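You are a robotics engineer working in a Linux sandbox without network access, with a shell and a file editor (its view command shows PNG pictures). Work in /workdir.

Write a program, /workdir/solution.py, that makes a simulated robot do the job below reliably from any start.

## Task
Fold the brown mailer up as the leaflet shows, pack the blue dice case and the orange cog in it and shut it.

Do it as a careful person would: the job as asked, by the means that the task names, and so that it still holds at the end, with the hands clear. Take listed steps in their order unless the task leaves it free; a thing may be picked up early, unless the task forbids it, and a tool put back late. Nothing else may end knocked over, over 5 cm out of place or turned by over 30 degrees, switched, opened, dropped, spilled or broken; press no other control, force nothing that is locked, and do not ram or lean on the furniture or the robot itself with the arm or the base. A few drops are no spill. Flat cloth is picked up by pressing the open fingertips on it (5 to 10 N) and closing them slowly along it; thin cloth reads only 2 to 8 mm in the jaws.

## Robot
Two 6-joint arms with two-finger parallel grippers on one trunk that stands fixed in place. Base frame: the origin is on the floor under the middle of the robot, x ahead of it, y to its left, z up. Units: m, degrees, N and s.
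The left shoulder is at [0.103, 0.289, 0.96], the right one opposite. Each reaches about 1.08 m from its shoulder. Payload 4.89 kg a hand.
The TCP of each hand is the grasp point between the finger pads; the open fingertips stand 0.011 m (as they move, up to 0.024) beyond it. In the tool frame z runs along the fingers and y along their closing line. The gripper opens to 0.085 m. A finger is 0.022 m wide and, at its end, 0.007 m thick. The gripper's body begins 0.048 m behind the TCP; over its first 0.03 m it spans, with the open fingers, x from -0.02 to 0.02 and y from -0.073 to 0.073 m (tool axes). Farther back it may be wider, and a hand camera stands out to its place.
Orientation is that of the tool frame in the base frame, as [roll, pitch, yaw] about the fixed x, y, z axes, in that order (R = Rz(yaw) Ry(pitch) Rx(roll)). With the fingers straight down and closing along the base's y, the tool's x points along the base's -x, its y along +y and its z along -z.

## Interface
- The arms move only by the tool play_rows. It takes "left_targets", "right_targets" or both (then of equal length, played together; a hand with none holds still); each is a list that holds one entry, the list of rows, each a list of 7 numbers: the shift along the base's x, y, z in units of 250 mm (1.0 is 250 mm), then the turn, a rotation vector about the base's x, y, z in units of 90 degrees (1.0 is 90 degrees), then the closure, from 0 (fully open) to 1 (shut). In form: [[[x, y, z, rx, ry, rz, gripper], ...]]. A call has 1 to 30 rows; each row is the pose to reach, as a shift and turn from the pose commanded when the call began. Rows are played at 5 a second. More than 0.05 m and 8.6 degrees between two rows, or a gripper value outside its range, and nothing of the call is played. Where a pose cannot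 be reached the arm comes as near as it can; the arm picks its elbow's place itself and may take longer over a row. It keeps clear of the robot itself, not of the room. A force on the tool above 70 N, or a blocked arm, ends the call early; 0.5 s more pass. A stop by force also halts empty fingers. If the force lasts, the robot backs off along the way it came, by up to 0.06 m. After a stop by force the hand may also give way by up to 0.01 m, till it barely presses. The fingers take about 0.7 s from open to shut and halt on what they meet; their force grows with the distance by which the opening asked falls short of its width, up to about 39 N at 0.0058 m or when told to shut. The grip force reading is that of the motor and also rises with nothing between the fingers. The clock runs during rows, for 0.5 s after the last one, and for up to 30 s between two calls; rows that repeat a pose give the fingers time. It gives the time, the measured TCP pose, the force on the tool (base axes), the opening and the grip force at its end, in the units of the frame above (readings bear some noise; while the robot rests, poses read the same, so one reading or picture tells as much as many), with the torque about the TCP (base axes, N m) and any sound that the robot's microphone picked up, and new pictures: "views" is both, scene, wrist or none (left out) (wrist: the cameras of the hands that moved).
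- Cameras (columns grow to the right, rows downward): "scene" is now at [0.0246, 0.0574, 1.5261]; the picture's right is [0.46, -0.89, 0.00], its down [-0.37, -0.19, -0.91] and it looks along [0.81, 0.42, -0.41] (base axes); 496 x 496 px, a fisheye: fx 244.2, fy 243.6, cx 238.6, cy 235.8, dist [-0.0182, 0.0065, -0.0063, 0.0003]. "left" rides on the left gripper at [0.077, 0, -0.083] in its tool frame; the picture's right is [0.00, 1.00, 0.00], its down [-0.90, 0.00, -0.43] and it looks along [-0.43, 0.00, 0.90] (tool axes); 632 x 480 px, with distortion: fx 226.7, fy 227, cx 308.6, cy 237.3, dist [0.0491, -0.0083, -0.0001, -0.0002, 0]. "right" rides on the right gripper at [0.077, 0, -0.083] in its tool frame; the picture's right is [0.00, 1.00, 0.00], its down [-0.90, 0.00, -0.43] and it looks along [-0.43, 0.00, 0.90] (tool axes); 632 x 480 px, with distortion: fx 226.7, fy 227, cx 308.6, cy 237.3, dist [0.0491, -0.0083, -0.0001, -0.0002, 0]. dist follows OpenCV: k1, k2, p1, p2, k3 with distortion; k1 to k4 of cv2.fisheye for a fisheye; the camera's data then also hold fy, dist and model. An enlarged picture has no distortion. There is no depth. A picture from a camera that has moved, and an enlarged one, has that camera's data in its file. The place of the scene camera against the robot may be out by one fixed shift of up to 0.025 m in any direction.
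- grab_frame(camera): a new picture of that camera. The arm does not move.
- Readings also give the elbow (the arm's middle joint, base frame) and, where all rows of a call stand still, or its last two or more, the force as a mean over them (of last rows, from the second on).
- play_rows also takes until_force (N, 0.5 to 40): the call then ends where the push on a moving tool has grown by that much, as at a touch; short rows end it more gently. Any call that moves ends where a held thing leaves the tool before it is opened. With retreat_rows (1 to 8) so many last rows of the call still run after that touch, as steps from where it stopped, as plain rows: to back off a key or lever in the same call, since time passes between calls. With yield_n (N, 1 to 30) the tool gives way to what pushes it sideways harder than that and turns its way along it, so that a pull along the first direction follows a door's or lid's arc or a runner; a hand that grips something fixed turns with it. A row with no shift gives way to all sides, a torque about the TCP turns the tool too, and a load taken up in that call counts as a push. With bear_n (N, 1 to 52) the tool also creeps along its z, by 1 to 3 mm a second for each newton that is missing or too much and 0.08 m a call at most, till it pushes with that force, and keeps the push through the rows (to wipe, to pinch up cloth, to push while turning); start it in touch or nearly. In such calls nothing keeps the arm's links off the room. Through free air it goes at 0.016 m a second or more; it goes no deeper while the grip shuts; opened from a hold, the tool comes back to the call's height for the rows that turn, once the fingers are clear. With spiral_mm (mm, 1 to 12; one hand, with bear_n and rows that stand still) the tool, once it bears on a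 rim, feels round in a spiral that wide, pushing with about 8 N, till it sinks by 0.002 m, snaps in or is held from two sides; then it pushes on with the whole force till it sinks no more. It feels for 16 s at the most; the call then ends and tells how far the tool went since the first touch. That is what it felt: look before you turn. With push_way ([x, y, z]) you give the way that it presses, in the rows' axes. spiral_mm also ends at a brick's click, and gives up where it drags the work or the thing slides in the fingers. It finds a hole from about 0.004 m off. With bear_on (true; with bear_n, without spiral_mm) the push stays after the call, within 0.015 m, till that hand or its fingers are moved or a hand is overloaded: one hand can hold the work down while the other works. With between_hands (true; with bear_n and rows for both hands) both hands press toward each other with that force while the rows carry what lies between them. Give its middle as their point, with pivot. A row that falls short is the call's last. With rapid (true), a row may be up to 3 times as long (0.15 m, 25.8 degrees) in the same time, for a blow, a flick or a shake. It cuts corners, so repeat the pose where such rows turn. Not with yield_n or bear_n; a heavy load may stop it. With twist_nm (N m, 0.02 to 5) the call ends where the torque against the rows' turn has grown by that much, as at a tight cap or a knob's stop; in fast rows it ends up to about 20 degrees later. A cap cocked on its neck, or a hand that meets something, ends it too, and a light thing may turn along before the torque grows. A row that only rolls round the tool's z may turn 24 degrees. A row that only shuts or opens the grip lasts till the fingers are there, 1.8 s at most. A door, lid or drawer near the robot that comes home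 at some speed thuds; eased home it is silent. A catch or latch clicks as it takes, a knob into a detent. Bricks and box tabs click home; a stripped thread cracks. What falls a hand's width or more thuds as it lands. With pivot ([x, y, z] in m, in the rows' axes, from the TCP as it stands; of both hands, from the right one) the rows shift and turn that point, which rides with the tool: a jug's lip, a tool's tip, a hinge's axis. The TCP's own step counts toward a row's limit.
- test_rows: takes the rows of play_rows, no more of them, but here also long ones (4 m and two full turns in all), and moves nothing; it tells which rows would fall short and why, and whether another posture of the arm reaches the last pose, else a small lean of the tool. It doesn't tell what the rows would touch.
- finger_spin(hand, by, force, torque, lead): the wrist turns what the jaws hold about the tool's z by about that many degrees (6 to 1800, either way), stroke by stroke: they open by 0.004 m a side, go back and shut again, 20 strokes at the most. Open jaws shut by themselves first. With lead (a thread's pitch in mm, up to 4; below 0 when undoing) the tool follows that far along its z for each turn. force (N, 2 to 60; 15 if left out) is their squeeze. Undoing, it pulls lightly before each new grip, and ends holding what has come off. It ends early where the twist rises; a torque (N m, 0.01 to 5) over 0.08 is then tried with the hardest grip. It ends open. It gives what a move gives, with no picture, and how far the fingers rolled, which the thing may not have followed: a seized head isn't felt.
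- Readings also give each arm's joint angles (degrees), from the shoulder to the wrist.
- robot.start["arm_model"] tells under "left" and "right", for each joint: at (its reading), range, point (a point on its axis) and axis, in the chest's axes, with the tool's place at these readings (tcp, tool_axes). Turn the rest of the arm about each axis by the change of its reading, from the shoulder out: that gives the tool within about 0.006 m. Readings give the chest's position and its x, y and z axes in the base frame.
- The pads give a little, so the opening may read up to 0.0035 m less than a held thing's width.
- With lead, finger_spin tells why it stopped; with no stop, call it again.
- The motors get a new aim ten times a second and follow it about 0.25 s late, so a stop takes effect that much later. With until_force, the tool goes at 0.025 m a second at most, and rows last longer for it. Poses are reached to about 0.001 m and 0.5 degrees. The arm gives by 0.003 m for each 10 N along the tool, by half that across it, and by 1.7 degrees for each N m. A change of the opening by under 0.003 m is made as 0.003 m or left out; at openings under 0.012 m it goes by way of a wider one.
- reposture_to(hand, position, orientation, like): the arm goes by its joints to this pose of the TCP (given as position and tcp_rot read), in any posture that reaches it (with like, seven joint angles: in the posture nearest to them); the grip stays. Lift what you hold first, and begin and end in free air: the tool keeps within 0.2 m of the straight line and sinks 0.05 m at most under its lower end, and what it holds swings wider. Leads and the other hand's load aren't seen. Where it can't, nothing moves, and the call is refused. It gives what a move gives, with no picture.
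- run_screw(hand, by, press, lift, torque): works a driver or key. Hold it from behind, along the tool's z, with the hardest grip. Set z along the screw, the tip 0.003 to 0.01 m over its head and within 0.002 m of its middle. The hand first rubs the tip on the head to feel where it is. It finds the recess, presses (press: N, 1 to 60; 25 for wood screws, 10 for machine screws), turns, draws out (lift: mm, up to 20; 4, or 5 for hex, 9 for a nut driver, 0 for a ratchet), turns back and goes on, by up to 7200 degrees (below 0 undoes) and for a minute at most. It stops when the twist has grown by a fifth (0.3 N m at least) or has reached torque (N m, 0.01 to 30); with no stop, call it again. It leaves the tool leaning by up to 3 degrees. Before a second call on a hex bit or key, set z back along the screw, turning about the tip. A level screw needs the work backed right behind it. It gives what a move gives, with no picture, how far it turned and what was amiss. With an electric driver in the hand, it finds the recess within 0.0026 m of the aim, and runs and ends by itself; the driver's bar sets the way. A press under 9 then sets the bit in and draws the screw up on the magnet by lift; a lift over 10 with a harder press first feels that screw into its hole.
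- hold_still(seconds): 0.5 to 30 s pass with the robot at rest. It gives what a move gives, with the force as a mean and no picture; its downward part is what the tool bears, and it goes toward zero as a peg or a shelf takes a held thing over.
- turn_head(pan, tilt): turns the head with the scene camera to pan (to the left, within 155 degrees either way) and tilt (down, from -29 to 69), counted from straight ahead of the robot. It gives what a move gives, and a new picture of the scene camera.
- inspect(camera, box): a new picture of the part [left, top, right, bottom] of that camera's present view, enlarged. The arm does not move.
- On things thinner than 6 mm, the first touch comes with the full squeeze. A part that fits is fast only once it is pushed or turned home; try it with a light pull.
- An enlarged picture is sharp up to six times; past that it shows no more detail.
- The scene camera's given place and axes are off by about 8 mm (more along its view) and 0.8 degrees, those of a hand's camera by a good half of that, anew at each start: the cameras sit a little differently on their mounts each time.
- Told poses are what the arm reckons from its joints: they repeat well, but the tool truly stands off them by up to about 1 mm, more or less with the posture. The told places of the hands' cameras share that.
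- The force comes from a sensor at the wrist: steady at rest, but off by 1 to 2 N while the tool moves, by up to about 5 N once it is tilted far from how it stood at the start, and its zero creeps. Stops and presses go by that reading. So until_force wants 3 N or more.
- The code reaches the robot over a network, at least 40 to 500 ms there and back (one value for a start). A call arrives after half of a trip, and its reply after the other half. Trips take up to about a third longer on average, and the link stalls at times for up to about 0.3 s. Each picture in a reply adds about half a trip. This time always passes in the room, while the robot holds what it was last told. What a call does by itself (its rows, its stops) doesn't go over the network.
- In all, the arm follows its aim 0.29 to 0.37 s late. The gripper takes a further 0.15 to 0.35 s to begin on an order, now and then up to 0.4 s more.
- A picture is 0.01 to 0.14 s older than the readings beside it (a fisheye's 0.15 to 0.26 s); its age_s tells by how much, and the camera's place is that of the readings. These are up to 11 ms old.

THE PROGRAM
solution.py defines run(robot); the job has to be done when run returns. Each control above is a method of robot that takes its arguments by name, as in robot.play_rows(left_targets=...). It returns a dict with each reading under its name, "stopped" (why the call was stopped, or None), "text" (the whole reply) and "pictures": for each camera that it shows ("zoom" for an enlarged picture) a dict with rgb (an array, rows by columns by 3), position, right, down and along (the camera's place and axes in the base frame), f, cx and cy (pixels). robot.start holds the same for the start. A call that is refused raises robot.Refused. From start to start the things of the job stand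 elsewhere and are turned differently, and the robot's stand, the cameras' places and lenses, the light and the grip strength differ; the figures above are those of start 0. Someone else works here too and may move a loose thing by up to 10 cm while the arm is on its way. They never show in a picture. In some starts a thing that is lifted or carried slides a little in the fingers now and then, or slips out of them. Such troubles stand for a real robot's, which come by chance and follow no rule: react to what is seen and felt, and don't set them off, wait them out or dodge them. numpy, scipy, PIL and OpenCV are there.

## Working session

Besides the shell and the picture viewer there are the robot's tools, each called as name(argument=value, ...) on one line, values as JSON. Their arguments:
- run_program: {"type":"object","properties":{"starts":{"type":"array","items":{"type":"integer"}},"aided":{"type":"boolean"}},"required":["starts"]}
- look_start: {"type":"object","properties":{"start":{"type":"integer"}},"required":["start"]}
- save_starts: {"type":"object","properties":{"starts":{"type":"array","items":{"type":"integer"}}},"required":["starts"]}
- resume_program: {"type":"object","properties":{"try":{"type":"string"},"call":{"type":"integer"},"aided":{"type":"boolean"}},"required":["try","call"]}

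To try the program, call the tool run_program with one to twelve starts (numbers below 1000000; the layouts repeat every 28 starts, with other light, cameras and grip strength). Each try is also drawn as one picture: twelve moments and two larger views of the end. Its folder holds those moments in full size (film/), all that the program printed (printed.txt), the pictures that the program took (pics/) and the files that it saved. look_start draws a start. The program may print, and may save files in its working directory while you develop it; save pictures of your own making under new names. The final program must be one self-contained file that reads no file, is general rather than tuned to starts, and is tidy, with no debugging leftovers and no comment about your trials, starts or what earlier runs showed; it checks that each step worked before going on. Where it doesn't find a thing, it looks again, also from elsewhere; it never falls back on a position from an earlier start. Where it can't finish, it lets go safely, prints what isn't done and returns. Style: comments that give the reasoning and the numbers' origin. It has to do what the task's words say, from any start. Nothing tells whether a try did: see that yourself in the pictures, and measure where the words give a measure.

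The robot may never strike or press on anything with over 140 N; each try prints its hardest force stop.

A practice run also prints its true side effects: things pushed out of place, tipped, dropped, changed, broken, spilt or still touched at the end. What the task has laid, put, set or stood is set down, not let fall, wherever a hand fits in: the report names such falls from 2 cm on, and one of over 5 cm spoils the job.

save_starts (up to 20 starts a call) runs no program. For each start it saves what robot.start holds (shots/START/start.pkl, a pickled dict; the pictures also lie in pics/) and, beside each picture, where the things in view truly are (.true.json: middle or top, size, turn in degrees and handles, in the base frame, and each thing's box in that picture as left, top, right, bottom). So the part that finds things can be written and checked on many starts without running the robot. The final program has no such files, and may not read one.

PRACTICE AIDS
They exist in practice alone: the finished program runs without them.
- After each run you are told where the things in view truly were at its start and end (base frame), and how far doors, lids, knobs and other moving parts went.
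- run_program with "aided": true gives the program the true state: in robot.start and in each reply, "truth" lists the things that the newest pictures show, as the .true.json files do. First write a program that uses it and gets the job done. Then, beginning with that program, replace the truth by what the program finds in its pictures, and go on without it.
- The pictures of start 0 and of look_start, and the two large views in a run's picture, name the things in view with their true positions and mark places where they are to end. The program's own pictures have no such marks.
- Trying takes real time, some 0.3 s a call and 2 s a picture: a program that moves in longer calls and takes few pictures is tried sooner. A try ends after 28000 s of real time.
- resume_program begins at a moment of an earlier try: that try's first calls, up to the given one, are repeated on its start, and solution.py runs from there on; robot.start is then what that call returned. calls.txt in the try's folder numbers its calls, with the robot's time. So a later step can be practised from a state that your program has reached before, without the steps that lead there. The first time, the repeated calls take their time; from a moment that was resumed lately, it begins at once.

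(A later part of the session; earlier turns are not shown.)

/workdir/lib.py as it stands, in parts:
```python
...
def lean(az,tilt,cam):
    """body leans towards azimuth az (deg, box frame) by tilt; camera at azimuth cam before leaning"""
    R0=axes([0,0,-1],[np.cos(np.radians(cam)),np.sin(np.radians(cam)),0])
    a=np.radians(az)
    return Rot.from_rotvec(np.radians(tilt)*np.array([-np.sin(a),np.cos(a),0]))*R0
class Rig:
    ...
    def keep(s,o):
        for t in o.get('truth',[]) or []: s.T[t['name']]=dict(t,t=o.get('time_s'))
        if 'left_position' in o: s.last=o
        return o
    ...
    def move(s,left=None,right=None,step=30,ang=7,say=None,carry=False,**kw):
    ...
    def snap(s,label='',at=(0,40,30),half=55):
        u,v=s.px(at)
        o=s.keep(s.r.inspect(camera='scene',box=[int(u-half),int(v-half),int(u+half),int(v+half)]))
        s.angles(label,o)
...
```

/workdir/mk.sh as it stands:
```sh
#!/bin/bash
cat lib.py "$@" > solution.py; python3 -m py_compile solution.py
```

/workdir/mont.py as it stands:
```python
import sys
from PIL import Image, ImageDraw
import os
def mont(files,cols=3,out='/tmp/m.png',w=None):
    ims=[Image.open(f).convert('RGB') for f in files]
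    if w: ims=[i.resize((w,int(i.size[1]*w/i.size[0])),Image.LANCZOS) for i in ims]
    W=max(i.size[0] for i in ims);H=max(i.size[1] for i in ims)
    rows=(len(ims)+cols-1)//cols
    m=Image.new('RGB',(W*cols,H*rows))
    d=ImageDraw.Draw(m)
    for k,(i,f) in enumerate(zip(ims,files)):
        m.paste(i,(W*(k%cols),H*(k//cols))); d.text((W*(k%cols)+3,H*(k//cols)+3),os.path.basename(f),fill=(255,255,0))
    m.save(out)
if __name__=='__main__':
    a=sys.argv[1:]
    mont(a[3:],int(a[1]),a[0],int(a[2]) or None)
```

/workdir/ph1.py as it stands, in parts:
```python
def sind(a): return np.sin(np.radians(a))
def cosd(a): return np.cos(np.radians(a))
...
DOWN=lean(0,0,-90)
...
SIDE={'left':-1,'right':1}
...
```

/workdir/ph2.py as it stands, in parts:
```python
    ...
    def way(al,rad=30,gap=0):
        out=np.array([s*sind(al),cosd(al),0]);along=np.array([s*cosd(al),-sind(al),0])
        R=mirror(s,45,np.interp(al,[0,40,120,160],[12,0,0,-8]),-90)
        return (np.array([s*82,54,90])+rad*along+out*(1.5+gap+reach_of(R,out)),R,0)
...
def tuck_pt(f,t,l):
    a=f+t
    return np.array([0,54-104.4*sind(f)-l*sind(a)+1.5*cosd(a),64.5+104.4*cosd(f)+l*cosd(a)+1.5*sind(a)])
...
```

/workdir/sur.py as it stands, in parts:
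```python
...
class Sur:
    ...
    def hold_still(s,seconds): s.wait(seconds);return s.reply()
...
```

```bash
cd /workdir && cat ph1.py && cat e3.py
```

```text
def sind(a): return np.sin(np.radians(a))
def cosd(a): return np.cos(np.radians(a))
def rz(a): return Rot.from_euler('z',a,degrees=True)
def rx(a): return Rot.from_euler('x',a,degrees=True)
def ry(a): return Rot.from_euler('y',a,degrees=True)
DOWN=lean(0,0,-90)
OTHER={'left':'right','right':'left'}
SIDE={'left':-1,'right':1}
def at(point,R,local,w=None):
    """waypoint that puts the tool's point local (from the tip's middle) on point"""
    return (np.array(point,float)-R.apply(local),R,w)
def wall_pt(sy,X,a,r,n=0):
    """point of the front (sy=-1) or back wall at angle a: r from the hinge, n to its inside"""
    return np.array([X,sy*(54+r*cosd(a)-n*sind(a)),1.5+r*sind(a)+n*cosd(a)])
def press(r,h,point,R,w,force):
    p=np.array(point,float)
    r.move(**{h:[(p+[0,0,6],R,w)]})
    r.move(**{h:[(None,)]*6},bear_n=force,push_way=[0,0,-1],bear_on=True,say='hold')
def cage_to(r,x,y,yaw):
    def n(s,out,z): return (np.array([s*(138+7.5+out),s*(55.5+11+out),z]),DOWN,0)
    r.move(left=[n(-1,12,70),n(-1,12,8)],right=[n(1,12,70),n(1,12,8)],step=45)
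    r.move(left=[n(-1,12,-1),n(-1,-.5,-1)],right=[n(1,12,-1),n(1,-.5,-1)],step=6,say='cage')
    r.frame(x,y,0.74,yaw)
    r.move(left=[n(-1,-.5,-1)],right=[n(1,-.5,-1)],step=20,say='moved')
    r.move(left=[n(-1,5,-1),n(-1,8,60)],right=[n(1,5,-1),n(1,8,60)]);r.snap('caged')
def hold_flap(r,h,force=35):
    s=SIDE[h];R=lean(90-90*s,20,90-90*s)
    r.move(**{h:[((s*190,0,60),R,70)]})
    press(r,h,(s*180,0,7),R,70,force)
def fold_front(r,top=165):
    X=25;R=rx(25)*DOWN;H=lean(135,45,135)
    def way(a,pre=0):
        if a<=65: return at(wall_pt(-1,X,a,63,-1.5)+[0,pre,0],R,(-11,0,-15))
        return at(wall_pt(-1,X,a,50,-1.5),R,(-11,0,0))
    r.move(left=[((-35,38,70),H,0)],right=[((X+60,-150,70),R,0)],step=45)
    press(r,'left',(-35,38,10),H,0,30)
    r.move(right=[(way(0,-12)[0]+[0,0,30],),way(0,-12)])
    r.move(right=[way(0,3)]+[way(a,3) for a in range(5,31,5)],step=6,say='F30');r.snap('F30')
    r.move(right=[way(a,max(0,(60-a)/10)) for a in range(40,141,10)],step=12,say='F140');r.snap('F140')
    r.move(right=[way(a) for a in range(147,top+1,6)],step=6,say='Ftop');r.snap('Ftop')
    r.move(right=[way(a) for a in range(150,69,-20)]+[(way(70)[0]+[30,-20,70],)],step=20)
    r.move(left=[((-35,38,30),),((-70,20,100),)]);r.sync('left');r.snap('F rest')
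def lift_back(r):
    X=20;E=(11,0,0)
    def edge(a,pre,over):
        p=wall_pt(1,X,a,223.3-pre,-1.5);return at(p-[0,0,over],DOWN,E,0)
    r.move(right=[((X+60,0,110),DOWN,0),((X,298,50),),((X,298,6),)],step=45)
    r.move(right=[edge(0,-10,1),edge(0,2.5,1)],step=4,say='B push')
    r.move(right=[edge(a,2.5,1) for a in(2,4,6,9,12,16,20)],step=10,say='B20');r.snap('B20')
    r.move(right=[edge(a,2.5+(a-20)/20,1) for a in range(26,63,6)],step=25,say='B62');r.snap('B62')
    r.move(right=[edge(a,3,1) for a in range(52,21,-10)]+[(edge(22,3,1)[0]+[0,15,10],)],step=40);r.snap('B rel')
def over_back(r,top=165):
    S=lean(0,50,-90)
    def side(a):
        return (wall_pt(1,np.interp(a,[100,130],[60,30]),a,195,-13),lean(0,np.interp(a,[80,125],[50,0]),-90),0)
    def face(a,rad,back=0,X=0): return at(wall_pt(1,X,a,rad,-1.5),rx(-back)*DOWN,(11,0,0))
    r.move(right=[((130,262,110),lean(0,25,-90)),((125,246,14),S),((60,246,12),)])
    r.move(right=[side(a) for a in range(15,136,10)],step=35,say='B135');r.snap('B135')
    r.move(right=[face(133,170,8,20),face(130,120,20),face(124,52,25)],step=35,say='Bdown');r.snap('Bdown')
    r.move(right=[face(a,52,np.interp(a,[130,150],[25,10])) for a in range(135,top+1,6)],step=6,say='Btop');r.snap('Btop')
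    r.move(right=[face(145,52,15),face(124,52,25),face(126,120,20),face(126,205)]+[face(a,205) for a in range(120,69,-10)]+[(face(70,205)[0]+[0,10,60],)],step=35);r.snap('B rest')
    r.move(right=[((200,100,260),),((200,-30,150),)],step=45)
def hold_floor(r,h,force=25):
    s=SIDE[h];R=lean(90-90*s,25,-90)
    r.move(**{h:[((s*80,-5,110),R,0),((s*40,-5,25),)]})
    press(r,h,(s*35,-5,6),R,0,force)
def unflap(r,h):
    s=SIDE[h];r.move(**{h:[((s*185,0,30),),((s*170,-10,120),)]});r.sync(h)
def unhold(r,h):
    s=SIDE[h]
    r.move(**{h:[((s*40,-5,25),),((s*80,-5,110),),((s*190,-40,130),)]});r.sync(h)
def tilt(vx,vy,cam=-90): return lean(np.degrees(np.arctan2(vy,vx)),np.hypot(vx,vy),cam)
def reach_of(R,d,w=0):
    """how far the finger tips stand out from their middle in direction d"""
    l=np.abs(R.inv().apply(d));return 11*l[0]+(7.5+w/2)*l[1]
def hold_wall(r,h,force=22,shift=0):
    s=SIDE[h];R=lean(90-90*s,12,90-90*s)
    r.move(**{h:[((s*65,-60,110),R,40),((s*42,-57,25),),((s*38,-54,9),None,14)]},step=45)
    r.move(**{h:[(None,None,0)]*3})
    if shift:
        r.o=r.o+r.F.apply([0,shift,0]);r.move(**{h:[((s*38,-54,9),)]},step=20)
    r.move(**{h:[(None,)]*7},bear_n=force,push_way=[0,0,-1],bear_on=True,say='holdw')
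def unwall(r,h):
    s=SIDE[h]
    r.move(**{h:[(r.tip(h)+[0,0,3],None,0),(None,None,30),(None,),(None,),((s*65,-58,115),),((s*190,-50,130),)]});r.sync(h)
def mirror(s,vx,vy,cam): return tilt(s*vx,vy,-90+s*(cam+90))
def fold_ear(r,h,sy,first=-55):
    s=SIDE[h]
    def way(al,rad=33,gap=0):
        out=np.array([s*sind(al),sy*cosd(al),0]);along=np.array([s*cosd(al),-sy*sind(al),0])
        K=[-30,30,100,168]
        if sy>0: R=mirror(s,*[np.interp(al,K,c) for c in([40,44,38,8],[28,24,-15,-30],[8,-4,-36,-85])]);z=9+reach_of(R,[0,0,1]);rho=reach_of(R,out)
        else: R=mirror(s,np.interp(al,K,[5,10,10,10]),0,-90);z=33;rho=11*abs(cosd(al))+10*abs(sind(al))
        p=np.array([s*90,sy*(55.5 if sy>0 else 54),z])+rad*along+out*(1.5+gap+rho)
        return (p,R,0)
    if sy>0:
        p,R,_=way(first,33,10)
        r.move(**{h:[((s*215,40,110),DOWN,0),(p+[s*90,25,55],R),(p+[s*40,25,10],),(p+[0,10,0],),(p,)]},step=45)
    else:
        p,R,_=way(first,33,8)
        r.move(**{h:[(p+[s*30,0,70],R,0),(p+[0,0,40],),(p,)]},step=45)
    r.move(**{h:[way(a) for a in np.linspace(first,90,11)]},step=12,say='ear90');r.snap('ear90')
    r.move(**{h:[way(a) for a in np.linspace(100,165,6)]+[(None,)]*10},step=12,say='ear180');r.snap('ear180')
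    r.move(**{h:[way(a) for a in (150,120,90,70)]+[(way(70)[0]+[s*50,0,60],)]},step=20);r.snap('ear rest')
def side_pt(a,X=60):
    return (wall_pt(1,np.interp(a,[100,130],[X,30]),a,195,-13),lean(0,np.interp(a,[80,125],[56,0]),-90),0)
def front_pt(a,pre=0,X=40):
    R=rx(25)*DOWN
    if a<=65: return at(wall_pt(-1,X,a,63,-1.5)+[0,pre,0],R,(-11,0,-np.interp(a,[0,65],[28,15])),0)
    return at(wall_pt(-1,X,a,50,-1.5),R,(-11,0,0),0)
def raise_walls(r):
    R=lean(180,25,-90)
    def push(z): return at((-25,-100,z),R,(-11,7.5,0),0)
    r.move(left=[push(60),push(8)],right=[((200,200,110),lean(0,35,-90),0),((130,245,34),lean(0,56,-90))],step=45)
    r.move(left=[push(-12)],step=3,say='seesaw');r.snap('seesaw')
    r.move(right=[((60,245,32),)],step=20,say='under')
    r.move(left=[push(0),push(8)],step=4,say='let go')
    r.move(left=[push(25),((-45,12,45),)],step=35)
    r.move(left=[((-45,12,10),)],step=10)
    r.move(left=[(None,)]*6,bear_n=30,push_way=[0,0,-1],bear_on=True,say='hold');r.snap('held')
    r.move(right=[side_pt(a) for a in range(20,81,10)],step=35,say='B80');r.snap('B80')
    r.move(right=[side_pt(a) for a in range(70,29,-10)]+[(side_pt(30)[0]+[70,0,0],),((190,150,170),lean(0,20,-90)),((150,-130,110),front_pt(0)[1]),(front_pt(0,-12)[0]+[0,0,40],),front_pt(0,-12)],step=45);r.snap('B rel')
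    r.move(right=[front_pt(0,3)]+[front_pt(a,3) for a in range(5,31,5)],step=6,say='F30');r.snap('F30')
    r.move(right=[front_pt(a,max(0,(60-a)/10)) for a in range(40,121,10)],step=12,say='F120');r.snap('F120')
    r.move(right=[front_pt(a) for a in(100,80,66)]+[(front_pt(66)[0]+[20,-25,0],),((150,-130,110),)],step=25)
    r.move(left=[((-45,12,25),),((-90,-5,70),)]);r.sync('left')
def wall_angle(r,h,sy):
    R=r.F.inv()*rpy(r.last[h+'_tcp_rot']);p=r.tip(h)+R.apply([11*sy,0,0]);y,z=sy*p[1]-54,p[2]-1.5
    return np.degrees(np.arctan2(z,y)-np.arcsin(1.5/np.hypot(y,z)))+1
def crease(r,h,sy,pt,goal=157):
    a=166
    r.move(**{h:[pt(b) for b in(147,153,159,a)]+[(None,)]*8},step=6)
    for i in range(4):
        got=wall_angle(r,h,sy);print('  wall at',round(got,1),np.round(r.force(h),1));r.snap()
        if got>goal-2: break
        a+=min(6,(goal-got)*.6);r.move(**{h:[pt(a)]+[(None,)]*5})
    r.keep(r.r.hold_still(seconds=3));print('  wall at',round(wall_angle(r,h,sy),1));r.snap('top')
def set_walls(r):
    def face(a,rad,back=0,X=0): return at(wall_pt(1,X,a,rad,-1.5),rx(-back)*DOWN,(11,0,0))
    hold_flap(r,'left');r.snap('held')
    r.move(right=[((190,150,170),lean(0,20,-90)),(side_pt(27)[0]+[70,0,0],side_pt(27)[1]),side_pt(27)]+[side_pt(a) for a in range(45,136,10)],step=40,say='B135');r.snap('B135')
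    r.move(right=[face(133,170,8,20),face(130,120,20),face(124,52,25)],step=35,say='Bdown')
    r.move(right=[face(a,52,np.interp(a,[130,150],[25,10])) for a in (130,136,142)],step=6)
    crease(r,'right',1,lambda a:face(a,52,10))
    r.move(right=[face(145,52,15),face(124,52,25),face(126,120,20),face(126,205)]+[face(a,205) for a in range(120,79,-10)]+[(face(80,205)[0]+[0,10,60],)],step=35);r.snap('B rest')
    r.move(right=[((200,100,260),),((150,-130,130),front_pt(0)[1]),(front_pt(66,X=0)[0]+[0,-35,50],),(front_pt(66,X=0)[0]+[0,-35,-8],)],step=45)
    r.move(right=[front_pt(a,X=0) for a in range(70,141,10)],step=12,say='F140')
    crease(r,'right',-1,lambda a:front_pt(a,X=0))
    r.move(right=[front_pt(a,X=0) for a in range(150,69,-20)]+[(front_pt(70,X=0)[0]+[30,-20,70],),((190,-60,130),DOWN)],step=25);r.snap('F rest')
def strip_pt(s,a,Y=-10):
    R=lean(90-90*s,np.interp(a,[50,98],[50,0]),-90)
    rad=np.interp(a,[12,45],[112,116]);n=np.interp(a,[12,45],[10,1.5])
    return at(np.array([s*(93+rad*cosd(a)+n*sind(a)),Y,1.5+rad*sind(a)-n*cosd(a)]),R,(0,7.5*s,0),0)
def lift_strip(r,h):
    s=SIDE[h];m=np.array([s,1,1]);o=OTHER[h]
    p,R,_=strip_pt(s,12,-36);Ro=r.rot(o);c=np.array([0,55,0])
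    def pitched(a): return (c+rx(-a).apply(np.array([-s*38,-54,6])-c),rx(-a)*Ro)
    r.move(**{h:[(np.array([250,-36,70])*m,R,0),(np.array([248,-36,9])*m,)]},step=45)
    r.move(**{o:[pitched(a) for a in(0,6,12,18,25)]},step=12,say='lifted',carry=True);r.snap('lifted')
    r.move(**{h:[(np.array([211,-36,9])*m,)]},step=15,say='under')
    r.move(**{o:[pitched(a) for a in(18,12,6,0)],h:[(None,),(None,),(None,),strip_pt(s,14,-36)]},step=12,say='lowered',carry=True)
    r.move(**{o:[(None,)]*7},bear_n=22,push_way=[0,0,-1],bear_on=True,say='holdw');r.snap('lowered')
def roll_side(r,h,a0=20):
    s=SIDE[h];D=DOWN;m=np.array([s,1,1]);o=OTHER[h]
    def tool(X,z,w,R=D):
        """inner finger's tip middle at X, z"""
        return (np.array([X+w/2+3.75,-10,z])*m,R,w)
    def top(f,l=48):
        wt=min(90,.55*f);hx,hz=93-6.7*sind(wt),64.7+6.7*cosd(wt)
        X,z=hx-l*sind(f)+1.5*cosd(f),hz+l*cosd(f)+1.5*sind(f)
        X+=np.interp(f,[80,100],[3.75,-3.75])
        gap=np.interp(f,[90,130,170],[12,3,0])
        return tool(X,z,np.interp(f,[0,60],[0,1])*(94.5+gap-X-3.75))
    r.move(**{h:[strip_pt(s,a,np.interp(a,[30,70],[-36,-10])) for a in np.linspace(a0,98,14)]},step=16,say='S98');r.snap('S98')
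    def jaws(lam,Xi,zi,Xo=94.5,Y=-10):
        """inner pad's lower edge at (Xi,zi), hand leaning inward by lam, outer pad's upper end on X=Xo"""
        w=(Xo-Xi+37*sind(lam))/cosd(lam)
        return (np.array([s*(Xi+w/2*cosd(lam)),Y,zi+w/2*sind(lam)]),lean(90+90*s,lam,-90),w)
    def st(l): r.snap(l,at=(s*50,0,40),half=45)
    r.move(**{h:[top(f) for f in(20,30,45,60,75,90,105,120,135,150)]},step=10,say='T150');st('T150')
    r.heard=''
    r.move(**{h:[jaws(*a) for a in((6,63,18),(12,67,12),(12,71,11),(12,75,11.5),(12,79,12),(10,82,12),(8,85,12),(5,86.5,12),(5,86.5,12),(5,86.5,10.5),(5,86.5,9))]+[(None,)]*2},step=2,say='lock');st('lock')
    if 'click' not in r.heard: return False
    return seat(r,h)
def seat(r,h):
    s=SIDE[h];D=DOWN
    def st(l): r.snap(l,at=(s*50,0,40),half=45)
    p=r.tip(h,False)
    r.move(**{h:[(p,D,30),(p,),((s*89.5,-10,80),),(None,None,0),(None,),(None,),((s*89.5,-10,71),)]},step=20);st('free')
    r.move(**{h:[((s*89.5,-10,58),)]},step=3,until_force=20,say='seat')
    r.move(**{h:[((s*89.5,-10,90),),((s*170,-40,130),)]});st('seated')
    return True
def right_back(r,h,a0=55,a1=94):
    s=SIDE[h]
    def pt(a): return (wall_pt(1,s*60,a,150,-13),lean(90-90*s,60,-90),0)
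    r.move(**{h:[((s*230,60,150),lean(90-90*s,30,-90),0),(pt(a0)[0]+[s*130,0,0],pt(a0)[1]),pt(a0)]+[pt(a) for a in np.linspace(a0+8,a1,5)]},step=40,say='upright');r.snap('upright')
    r.move(**{h:[pt(a) for a in (80,70,a0)]+[(pt(a0)[0]+[s*130,0,0],),((s*230,20,150),lean(90-90*s,30,-90),0)]},step=40);r.snap('released')
def run(robot):
    r=Rig(robot);r.frame_truth();r.head()
    cage_to(r,EDGE+0.057,-0.06,-90);raise_walls(r);set_walls(r);unflap(r,'left')
    r.frame_truth();r.frame(r.o[0]/1000,r.o[1]/1000,.74,-90);hold_wall(r,'left',shift=60);r.snap('held');fold_ear(r,'right',1);fold_ear(r,'right',-1)
    hold_wall(r,'right');unwall(r,'left');fold_ear(r,'left',1);fold_ear(r,'left',-1)
    lift_strip(r,'left')
    if not roll_side(r,'left'): return
    hold_wall(r,'left');unwall(r,'right');lift_strip(r,'right')
    if not roll_side(r,'right'): return
    unwall(r,'left');r.snap('walls');print(r.o,r.F.as_euler('xyz',degrees=True))
EDGE=0.462
```

```bash
cd /workdir && cat ph2.py && cat e8.py
```

```text
def hold_front(r,h,force=22):
    s=SIDE[h];R=lean(90-90*s,12,90-90*s)
    r.move(**{h:[((s*60,-54,120),R,30),((s*42,-54,38),),(None,None,14)]},step=45)
    r.move(**{h:[(None,None,0)]*3})
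    r.move(**{h:[(None,)]*7},bear_n=force,push_way=[0,0,-1],bear_on=True,say='holdf')
def fold_wing(r,h,top=160):
    s=SIDE[h]
    def way(al,rad=30,gap=0):
        out=np.array([s*sind(al),cosd(al),0]);along=np.array([s*cosd(al),-sind(al),0])
        R=mirror(s,45,np.interp(al,[0,40,120,160],[12,0,0,-8]),-90)
        return (np.array([s*82,54,90])+rad*along+out*(1.5+gap+reach_of(R,out)),R,0)
    p,R,_=way(0,30,10)
    r.move(**{h:[((s*200,40,150),R,0),(p+[s*70,0,30],),(p,)]},step=45)
    r.move(**{h:[way(a) for a in np.linspace(0,90,7)]},step=12,say='wing90');r.snap('wing90')
    r.move(**{h:[way(a) for a in np.linspace(100,top,5)]+[(None,)]*18},step=12,say='wing top');r.snap('wing top')
    r.move(**{h:[way(a) for a in (140,115,90,70)]+[(way(70)[0]+[s*70,0,50],)]},step=20);r.snap('wing rest')
def hold_side(r,h,force=30):
    s=SIDE[h];R=lean(90-90*s,42,-90);w=30
    def pt(z): return at((s*91,5,z),R,(0,s*w/2,0),w)
    r.move(**{h:[(pt(120)[0]+[s*30,0,0],R,w),pt(72)]},step=45)
    r.move(**{h:[(None,)]*7},bear_n=force,push_way=[0,0,-1],bear_on=True,say='holds')
def tuck_pt(f,t,l):
    a=f+t
    return np.array([0,54-104.4*sind(f)-l*sind(a)+1.5*cosd(a),64.5+104.4*cosd(f)+l*cosd(a)+1.5*sind(a)])
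def crease_tuck(r,h):
    s=SIDE[h];R=lean(0,0,-90+s*30);w=20
    def on(f,t,dz=0): return (tuck_pt(f,t,56)+[0,0,dz],R,w)
    r.move(**{h:[((s*170,20,250),R,w),on(0,0,25),on(0,0,4)]},step=45)
    r.move(**{h:[on(0,0,-3),on(4,1.5,-3.5),on(8,4,-3.5)]},step=5,say='caught');r.snap('caught')
    r.move(**{h:[on(10,10,-8),on(11,20,-7),on(12,35,-5)]},step=4,say='buckled');r.snap('buckled')
    r.move(**{h:[on(13,50,-3),on(14,65,-3),on(15,76,-3)]+[(None,)]*12},step=8,say='bent');r.snap('bent')
    r.move(**{h:[on(10,60),on(5,35,10),on(3,30,25)]},step=15);r.snap('tuck rest')
def shut(r,h):
    s=SIDE[h];X=np.array([-s*0,0,0]);R0=mirror(s,15,0,-90);R1=mirror(s,10,-10,-90)
    def on(f,t,l=39): return at(tuck_pt(f,t,l)+X,R1,(-11,0,0),0)
    def first(f,t): return at(tuck_pt(f,t,50)+X,R1,(0,0,0),0)
    p=on(6,94)[0]
    r.move(**{h:[(p+[0,0,70],R1,0),(p+[0,0,40],),(p,)]},step=12,say='on face');r.snap()
    for way in(((10,108),(20,112)),((35,114),(48,116)),((54,117),),((60,114),),((66,110),(71,106))):
        r.move(**{h:[on(*a) for a in way]},step=8,say=f'{way[-1]}');r.snap()
    p=r.tip(h,False)
    def top(f): return at(tuck_pt(f,0,-12)+X,R0,(-11,0,0),0)
    r.move(**{h:[(p+[0,-20,5],),(p+[0,-20,55],),top(62)]},step=20);r.snap('let go')
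    r.move(**{h:[top(f) for f in(68,74,80,85,88,90,92,94)]},step=6,say='home');r.snap('home')
    r.keep(r.r.hold_still(seconds=4))
    r.move(**{h:[top(85),top(60),((s*150,-30,170),)]});r.snap('free')
def unside(r,h):
    s=SIDE[h];p=r.tip(h)
    r.move(**{h:[(p+[0,0,10],),(p+[s*60,0,80],)]})
def run(robot):
    r=Rig(robot);r.frame(0.579,-0.062,0.74,-89);r.head()
    hold_side(r,'left');crease_tuck(r,'right');shut(r,'right');unside(r,'left');r.snap('end');r.keep(robot.hold_still(seconds=10));r.snap('end')
```

resume_program(try="026_start5", call=160, aided=true)

```text
start 5: the program ran to its end; ended at 416 s after 35 calls; force stops 0; side effects: none; picture: runs/028_start5/film.png
truly, at the start (base frame, m): brown mailer middle [0.642, -0.033, 0.741], turned -90.0 degrees; blue dice case middle [0.807, -0.295, 0.749], turned -178.0 degrees; brown mailer inside top [0.646, -0.033, 0.743], turned -90.0 degrees; orange cog middle [0.825, 0.233, 0.748], turned 151.0 degrees; brown mailer right inner wall middle [0.641, -0.227, 0.741], turned to 0.0 degrees (shut 90.0, open 0.0); brown mailer right wall top middle [0.641, -0.193, 0.741], turned to 0.0 degrees (shut 90.0, open 0.0); brown mailer right back ear middle [0.726, -0.147, 0.741], turned to 0.0 degrees (shut 90.0, open 0.0); brown mailer right outer wall middle [0.641, -0.158, 0.741], turned to -0.0 degrees (shut 90.0, open 0.0); brown mailer right lid wing middle [0.811, -0.138, 0.741], turned to 0.0 degrees (shut 90.0, open 0.0); brown mailer right front ear middle [0.557, -0.146, 0.741], turned to -0.0 degrees (shut 90.0, open 0.0); brown mailer left inner wall middle [0.642, 0.161, 0.741], turned to 0.0 degrees (shut 90.0, open 0.0); brown mailer left wall top middle [0.642,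 0.127, 0.741], turned to 0.0 degrees (shut 90.0, open 0.0); brown mailer left outer wall middle [0.642, 0.092, 0.741], turned to -0.0 degrees (shut 90.0, open 0.0); brown mailer left front ear middle [0.558, 0.081, 0.741], turned to -0.0 degrees (shut 90.0, open 0.0); brown mailer left back ear middle [0.726, 0.081, 0.741], turned to 0.0 degrees (shut 90.0, open 0.0); brown mailer back wall middle [0.727, -0.033, 0.741], turned to -0.0 degrees (shut 90.0, open 0.0)
truly, at the end (base frame, m): brown mailer middle [0.579, -0.061, 0.741], turned -89.0 degrees; blue dice case middle [0.807, -0.295, 0.749], turned -178.0 degrees; brown mailer inside top [0.583, -0.061, 0.743], turned -89.0 degrees; brown mailer left lid wing middle [0.609, 0.02, 0.857], turned to 94.9 degrees (shut 90.0, open 0.0); brown mailer left wall top middle [0.578, 0.029, 0.805], turned to 88.3 degrees (shut 90.0, open 0.0); brown mailer right lid wing middle [0.611, -0.144, 0.857], turned to 85.5 degrees (shut 90.0, open 0.0); brown mailer left outer wall middle [0.578, 0.033, 0.773], turned to 89.6 degrees (shut 90.0, open 0.0); brown mailer left inner wall middle [0.578, 0.025, 0.774], turned to 91.1 degrees (shut 90.0, open 0.0); brown mailer right wall top middle [0.58, -0.151, 0.805], turned to 89.3 degrees (shut 90.0, open 0.0); brown mailer left front ear middle [0.548, 0.029, 0.772], turned to 89.5 degrees (shut 90.0, open 0.0); brown mailer tuck flap middle [0.609, -0.06, 0.924], turned to 57.2 degrees (shut 90.0, open 0.0); brown mailer right outer wall middle [0.58, -0.154, 0.773], turned to 89.6 degrees (shut 90.0, open 0.0); brown mailer right inner wall middle [0.58, -0.147, 0.774], turned to 90.1 degrees (shut 90.0, open 0.0); brown mailer right back ear middle [0.611, -0.151,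 0.772], turned to 89.5 degrees (shut 90.0, open 0.0); brown mailer lid middle [0.633, -0.06, 0.857], turned to 0.8 degrees (shut 90.0, open 0.0); brown mailer back wall middle [0.633, -0.06, 0.773], turned to 89.5 degrees (shut 90.0, open 0.0)
truly, parts that move: brown mailer right inner wall turns from 90 (shut) to 0 (open) degrees: 0 at the start, 0 to 90.1 on the way, 90.1 at the end; brown mailer right wall top turns from 90 (shut) to 0 (open) degrees: 0 at the start, 0 to 89.3 on the way, 89.3 at the end; brown mailer right back ear turns from 90 (shut) to 0 (open) degrees: 0 at the start, 0 to 89.5 on the way, 89.5 at the end; brown mailer right outer wall turns from 90 (shut) to 0 (open) degrees: -0 at the start, -0 to 89.6 on the way, 89.6 at the end; brown mailer right lid wing turns from 90 (shut) to 0 (open) degrees: 0 at the start, 0 to 85.6 on the way, 85.5 at the end; brown mailer right front ear turns from 90 (shut) to 0 (open) degrees: -0 at the start, -0 to -0 on the way, -0 at the end; brown mailer left inner wall turns from 90 (shut) to 0 (open) degrees: 0 at the start, 0 to 94.1 on the way, 91.1 at the end; brown mailer left wall top turns from 90 (shut) to 0 (open) degrees: 0 at the start, 0 to 88.3 on the way, 88.3 at the end
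holds t=355.8 | l tip [-102.2, 4.8, 52.1] F [0.4, -6.2, 27.6] w 34.7
caught t=362.1 | r tip [-0.1, 29.7, 224.1] F [1.3, -0.9, 8.1] w 19.9
  # caught BW=90 LLW=95 L=6 RLW=86 TF=2 [([0.0, 0.0, 1.0], -89.0, 0)]
buckled t=366.0 | r tip [-0.2, -7.4, 203.5] F [1.7, -1.0, 4.8] w 19.9
  # buckled BW=90 LLW=95 L=8 RLW=86 TF=45 [([0.0, 0.0, 1.0], -89.0, 0)]
bent t=371.0 | r tip [-0.4, -29.9, 164.0] F [1.0, -0.7, 2.3] w 19.9
  # bent BW=91 LLW=95 L=11 RLW=86 TF=83 [([0.0, 0.0, 1.0], -89.0, 0)]
  # tuck rest BW=91 LLW=95 L=2 RLW=86 TF=45 [([0.0, 0.0, 1.0], -89.0, 0)]
on face t=377.5 | r tip [0.1, -6.9, 161.6] F [1.7, 0.2, -1.6] w 0.0
  #  BW=91 LLW=95 L=2 RLW=86 TF=45 [([0.0, 0.0, 1.0], -89.0, 0)]
(20, 112) t=379.7 | r tip [-0.3, -22.5, 136.1] F [1.2, 0.4, -1.7] w 0.0
  #  BW=91 LLW=95 L=2 RLW=86 TF=45 [([0.0, 0.0, 1.0], -89.0, 0)]
(48, 116) t=382.4 | r tip [-0.1, -46.7, 96.1] F [1.3, 0.3, -2.1] w 0.0
  #  BW=91 LLW=95 L=2 RLW=86 TF=45 [([0.0, 0.0, 1.0], -89.0, 0)]
(54, 117) t=384.0 | r tip [-0.1, -49.0, 85.8] F [1.5, 0.3, -1.9] w 0.0
  #  BW=91 LLW=95 L=2 RLW=86 TF=45 [([0.0, 0.0, 1.0], -89.0, 0)]
(60, 114) t=385.6 | r tip [-0.5, -53.2, 76.6] F [1.6, -0.1, -2.0] w 0.0
  #  BW=91 LLW=95 L=2 RLW=86 TF=45 [([0.0, 0.0, 1.0], -89.0, 0)]
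(71, 106) t=387.7 | r tip [-0.2, -59.2, 58.8] F [1.6, 0.2, -0.5] w 0.0
  #  BW=91 LLW=95 L=2 RLW=86 [([0.0, 0.0, 1.0], -89.0, 0)]
  # let go BW=91 LLW=95 L=2 RLW=86 TF=45 [([0.0, 0.0, 1.0], -89.0, 0)]
home t=394.2 | r tip [0.2, -49.9, 60.6] F [0.2, -2.4, 2.0] w 0.0
  # home BW=90 LLW=95 L=1 RLW=86 TF=99 [([0.0, 1.0, 1.0], -89.0, 0)]
  # free BW=90 LLW=95 L=1 RLW=86 TF=57 [([0.0, 1.0, 2.0], -89.0, 0)]
  # end BW=90 LLW=95 L=1 RLW=86 TF=57 [([-1.0, 0.0, 1.0], -89.0, 0)]
  # end BW=90 LLW=95 L=1 RLW=86 TF=57 [([-1.0, 0.0, 1.0], -89.0, 0)]
```

View /workdir/runs/028_start5/film.png

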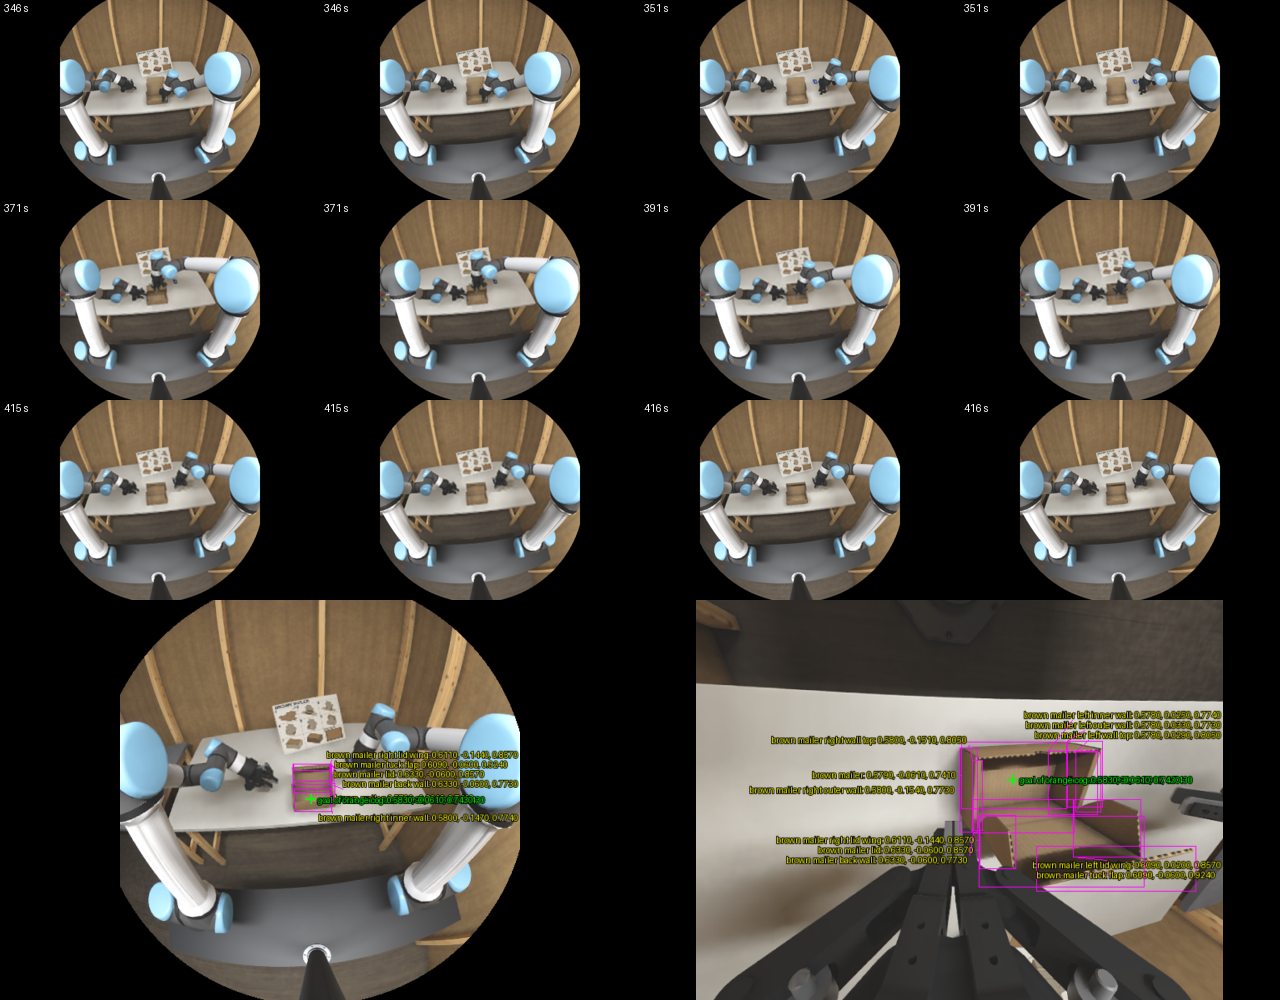

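```bash
cd /workdir && ls runs/028_start5/pics | head -50; python3 mont.py pics/m28.png 5 300 $(ls runs/028_start5/pics/*zoom*.png | tail -15)
```

```text
201_scene.json
201_scene.png
206_zoom.json
206_zoom.png
208_zoom.json
208_zoom.png
211_zoom.json
211_zoom.png
213_zoom.json
213_zoom.png
215_zoom.json
215_zoom.png
217_zoom.json
217_zoom.png
219_zoom.json
219_zoom.png
221_zoom.json
221_zoom.png
223_zoom.json
223_zoom.png
225_zoom.json
225_zoom.png
227_zoom.json
227_zoom.png
230_zoom.json
230_zoom.png
233_zoom.json
233_zoom.png
235_zoom.json
235_zoom.png
238_zoom.json
238_zoom.png
```

```bash
cd /workdir
python3 - <<'E'
s=open('ph2.py').read()
i=s.index('def shut(r,h):');j=s.index('def unside')
new='''def lid_pt(f,l):
    return np.array([0,54-l*sind(f)+1.5*cosd(f),64.5+l*cosd(f)+1.5*sind(f)])
def shut(r,h):
    s=SIDE[h];w=62;L=34
    def R(lam): return lean(-90,lam,90-90*s)
    def on(f,t):
        if f+t<90: return (tuck_pt(f,t,L+7.5)+[0,7.5+w/2,0],R(0),w)
        lam=max(0,f-np.degrees(np.arccos((L*sind(t)+1.5*(1-cosd(t)))/w)))
        return (tuck_pt(f,t,L)+w/2*np.array([0,cosd(lam),sind(lam)]),R(lam),w)
    def top(f,l,lam=11): return (lid_pt(f,l)-w/2*np.array([0,cosd(lam),sind(lam)]),R(lam),w)
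    p=on(2,45)[0]
    r.move(**{h:[(p+[0,0,45],R(0),w),(p+[0,0,12],),(p,)]},step=12,say='on face');r.snap()
    for way in(((10,50),(15,60),(17,72)),((18,85),(20,100)),((35,107),(48,111)),((54,113),),((60,113),),((64,112),(68,110))):
        r.move(**{h:[on(*a) for a in way]},step=8,say=f'{way[-1]}');r.snap()
    r.move(**{h:[top(69,48),top(70,58)]},step=5,say='slid');r.snap('slid')
    r.move(**{h:[top(f,58) for f in(76,82)]},step=4,say='82');r.snap('82')
    r.move(**{h:[top(f,58) for f in(86,90,93,96)]},step=4,say='home');r.snap('home')
    r.move(**{h:[top(80,58),(top(80,58)[0]+[0,0,60],)]});r.snap('free')
    r.keep(r.r.hold_still(seconds=5));r.snap('free')
    r.move(**{h:[((0,-40,130),DOWN,0),((0,-38,75),)]})
    r.move(**{h:[((0,-38,50),)]},step=3,until_force=15,say='pressed');r.snap('pressed')
    r.move(**{h:[((0,-38,100),),((s*150,-30,170),)]});r.snap('free')
'''
open('ph2.py','w').write(s[:i]+new+s[j:])
E
./mk.sh ph1.py ph2.py e8.py; cat t2.py; cat flt.sh; timeout 500 python3 t2.py | bash flt.sh
```

```text
import sur,time,sys
exec(open('solution.py').read())
F={k:(160,92,90) for k in('FW','BW','LFE','RFE','LBE','RBE')}
for k in 'LR': F.update({k+'OW':(95,50,89.6),k+'WT':(95,50,88),k+'IW':(95,50,91.6)})
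F.update(LLW=(160,93,93),RLW=(160,88,88))
S=sur.Sur(o=(0.579,-0.062),yaw=-89,edge=0.462,quiet='q' in sys.argv,folded=F)
run(S)
S.film(size=320,scale=.9,cols=5,c=(0,0,100),az=-30,el=15)
sed -E 's/[LR][FB]E\/(floor|[LR][OI]W|[LR]WT):[0-9]+ ?//g; s/[BF]W\/[LR](IW|WT):[0-9]+ ?//g; s/np.float64//' | grep -v "~ *$" | cut -c1-${1:-130}
      ~ LWT/l.pad-:30
holds t=4.5 | l tip [-102.2, 5.0, 55.1] F [-1.2, 0.0, 30.0] w 31.5
      ~ LWT/l.pad-:30
      ~ LWT/l.pad-:30 TF/r.pad+:5 TF/r.pad-:7
caught t=9.1 | r tip [0.1, 29.2, 222.9] F [0.3, -0.2, 8.6] w 20.0
  # caught BW=91 LLW=93 L=8 RLW=88 TF=3 [([0.0, 0.0, 2.0], (-89.0), 0.0)]
      ~ LWT/l.pad-:32 TF/r.pad+:11 TF/r.pad-:11
buckled t=12.2 | r tip [0.1, -10.9, 208.8] F [0.4, -8.1, 20.6] w 20.0
  # buckled BW=89 LLW=93 L=24 RLW=88 TF=8 [([0.0, 0.0, 2.0], (-89.0), 0.1)]
      ~ LWT/l.pad-:31 TF/r.pad+:11 TF/r.pad-:12
bent t=16.5 | r tip [0.1, -30.2, 164.9] F [0.1, -2.9, 5.2] w 19.9
  # bent BW=90 LLW=93 L=19 RLW=88 TF=71 [([0.0, 0.0, 2.0], (-88.9), 0.1)]
      ~ LWT/l.pad-:30 TF/r.pad+:2 TF/r.pad-:2
  # tuck rest BW=90 LLW=93 L=11 RLW=88 TF=40 [([0.0, 0.0, 2.0], (-88.9), 0.1)]
      ~ LWT/l.pad-:30
on face t=21.5 | r tip [-0.0, 59.5, 198.2] F [0.0, 0.0, 0.0] w 62.0
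  #  BW=90 LLW=93 L=11 RLW=88 TF=40 [([0.0, 0.0, 2.0], (-88.9), 0.1)]
      ~ LWT/l.pad-:30 TF/r.pad+:4
(17, 72) t=23.6 | r tip [0.0, 19.7, 168.3] F [0.1, -1.8, 4.6] w 62.1
  #  BW=90 LLW=93 L=21 RLW=88 TF=61 [([0.0, 0.0, 2.0], (-88.9), 0.1)]
      ~ LWT/l.pad-:30 TF/r.pad+:8
(20, 100) t=24.9 | r tip [0.0, 17.6, 149.7] F [0.1, -3.6, 7.2] w 62.3
  #  BW=90 LLW=93 L=24 RLW=88 TF=91 [([0.0, 0.0, 2.0], (-88.9), 0.1)]
      ~ LWT/l.pad-:30 TF/r.pad+:8
(48, 111) t=26.8 | r tip [0.1, -8.7, 105.1] F [0.4, -6.3, 5.2] w 62.5
  #  BW=89 LLW=93 L=51 RLW=88 TF=103 [([0.0, 1.0, 2.0], (-88.8), 0.1)]
      ~ LWT/l.pad-:30 TF/r.pad+:8
(54, 113) t=27.7 | r tip [0.1, -11.3, 94.8] F [0.3, -6.5, 4.4] w 62.5
  #  BW=89 LLW=93 L=57 RLW=88 TF=104 [([0.0, 1.0, 2.0], (-88.7), 0.1)]
      ~ LWT/l.pad-:30 TF/r.pad+:8
(60, 113) t=28.6 | r tip [0.2, -13.8, 86.0] F [0.4, -6.8, 3.7] w 62.5
  #  BW=89 LLW=93 L=63 RLW=89 TF=104 [([0.0, 1.0, 2.0], (-88.6), 0.1)]
      ~ FW/TF:1 LWT/l.pad-:30 TF/r.pad+:7
(68, 110) t=29.5 | r tip [0.2, -17.3, 76.6] F [0.4, -5.6, 2.4] w 62.4
  #  BW=89 LLW=93 L=70 RLW=89 TF=102 [([0.0, 1.0, 2.0], (-88.6), 0.1)]
      ~ FW/TF:6 L/r.pad-:5 LWT/l.pad-:30 TF/r.pad+:5
slid t=31.0 | r tip [0.0, -28.6, 81.1] F [0.0, 4.5, 3.3] w 62.4
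  # slid BW=91 LLW=93 L=67 RLW=89 TF=104 [([0.0, 1.0, 2.0], (-88.6), 0.1)]
      ~ FW/TF:6 L/r.pad-:6 LWT/l.pad-:30
82 t=32.3 | r tip [0.0, -32.5, 69.5] F [0.0, 2.8, 4.0] w 62.3
  # 82 BW=91 LLW=93 L=80 RLW=89 TF=98 [([0.0, 1.0, 2.0], (-88.6), 0.1)]
      ~ FW/TF:5 L/r.pad-:7 LWT/l.pad-:30 TF/floor:3
home t=34.0 | r tip [0.1, -33.8, 56.7] F [0.2, 1.0, 6.9] w 62.2
  # home BW=91 LLW=93 L=92 RLW=89 TF=87 [([0.0, 1.0, 2.0], (-88.6), 0.0)]
      ~ FW/TF:2 LWT/l.pad-:30
  # free BW=90 LLW=93 L=93 RLW=89 TF=87 [([0.0, 1.0, 2.0], (-88.6), 0.1)]
  # free BW=90 LLW=93 L=92 RLW=89 TF=87 [([0.0, 1.0, 2.0], (-88.6), 0.1)]
      ~ FW/TF:3 LWT/l.pad-:30
      ~ FW/TF:3 L/r.pad+:8 L/r.pad-:7 LWT/l.pad-:30 TF/floor:10
   ! ['the force on the tool changed by as much as was asked']
pressed t=45.5 | r tip [0.0, -38.1, 61.8] F [-0.2, 0.1, 0.9] w -0.0
  # pressed BW=90 LLW=93 L=93 RLW=89 TF=87 [([0.0, 1.0, 2.0], (-88.6), 0.1)]
      ~ FW/TF:2 LWT/l.pad-:30
  # free BW=90 LLW=93 L=92 RLW=89 TF=87 [([0.0, 1.0, 2.0], (-88.6), 0.1)]
      ~ FW/TF:2 LWT/l.pad-:16
  # end BW=90 LLW=93 L=92 RLW=89 TF=87 [([0.0, 1.0, 2.0], (-88.6), 0.0)]
  # end BW=90 LLW=93 L=91 RLW=89 TF=88 [([0.0, 1.0, 1.0], (-88.6), 0.0)]
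```

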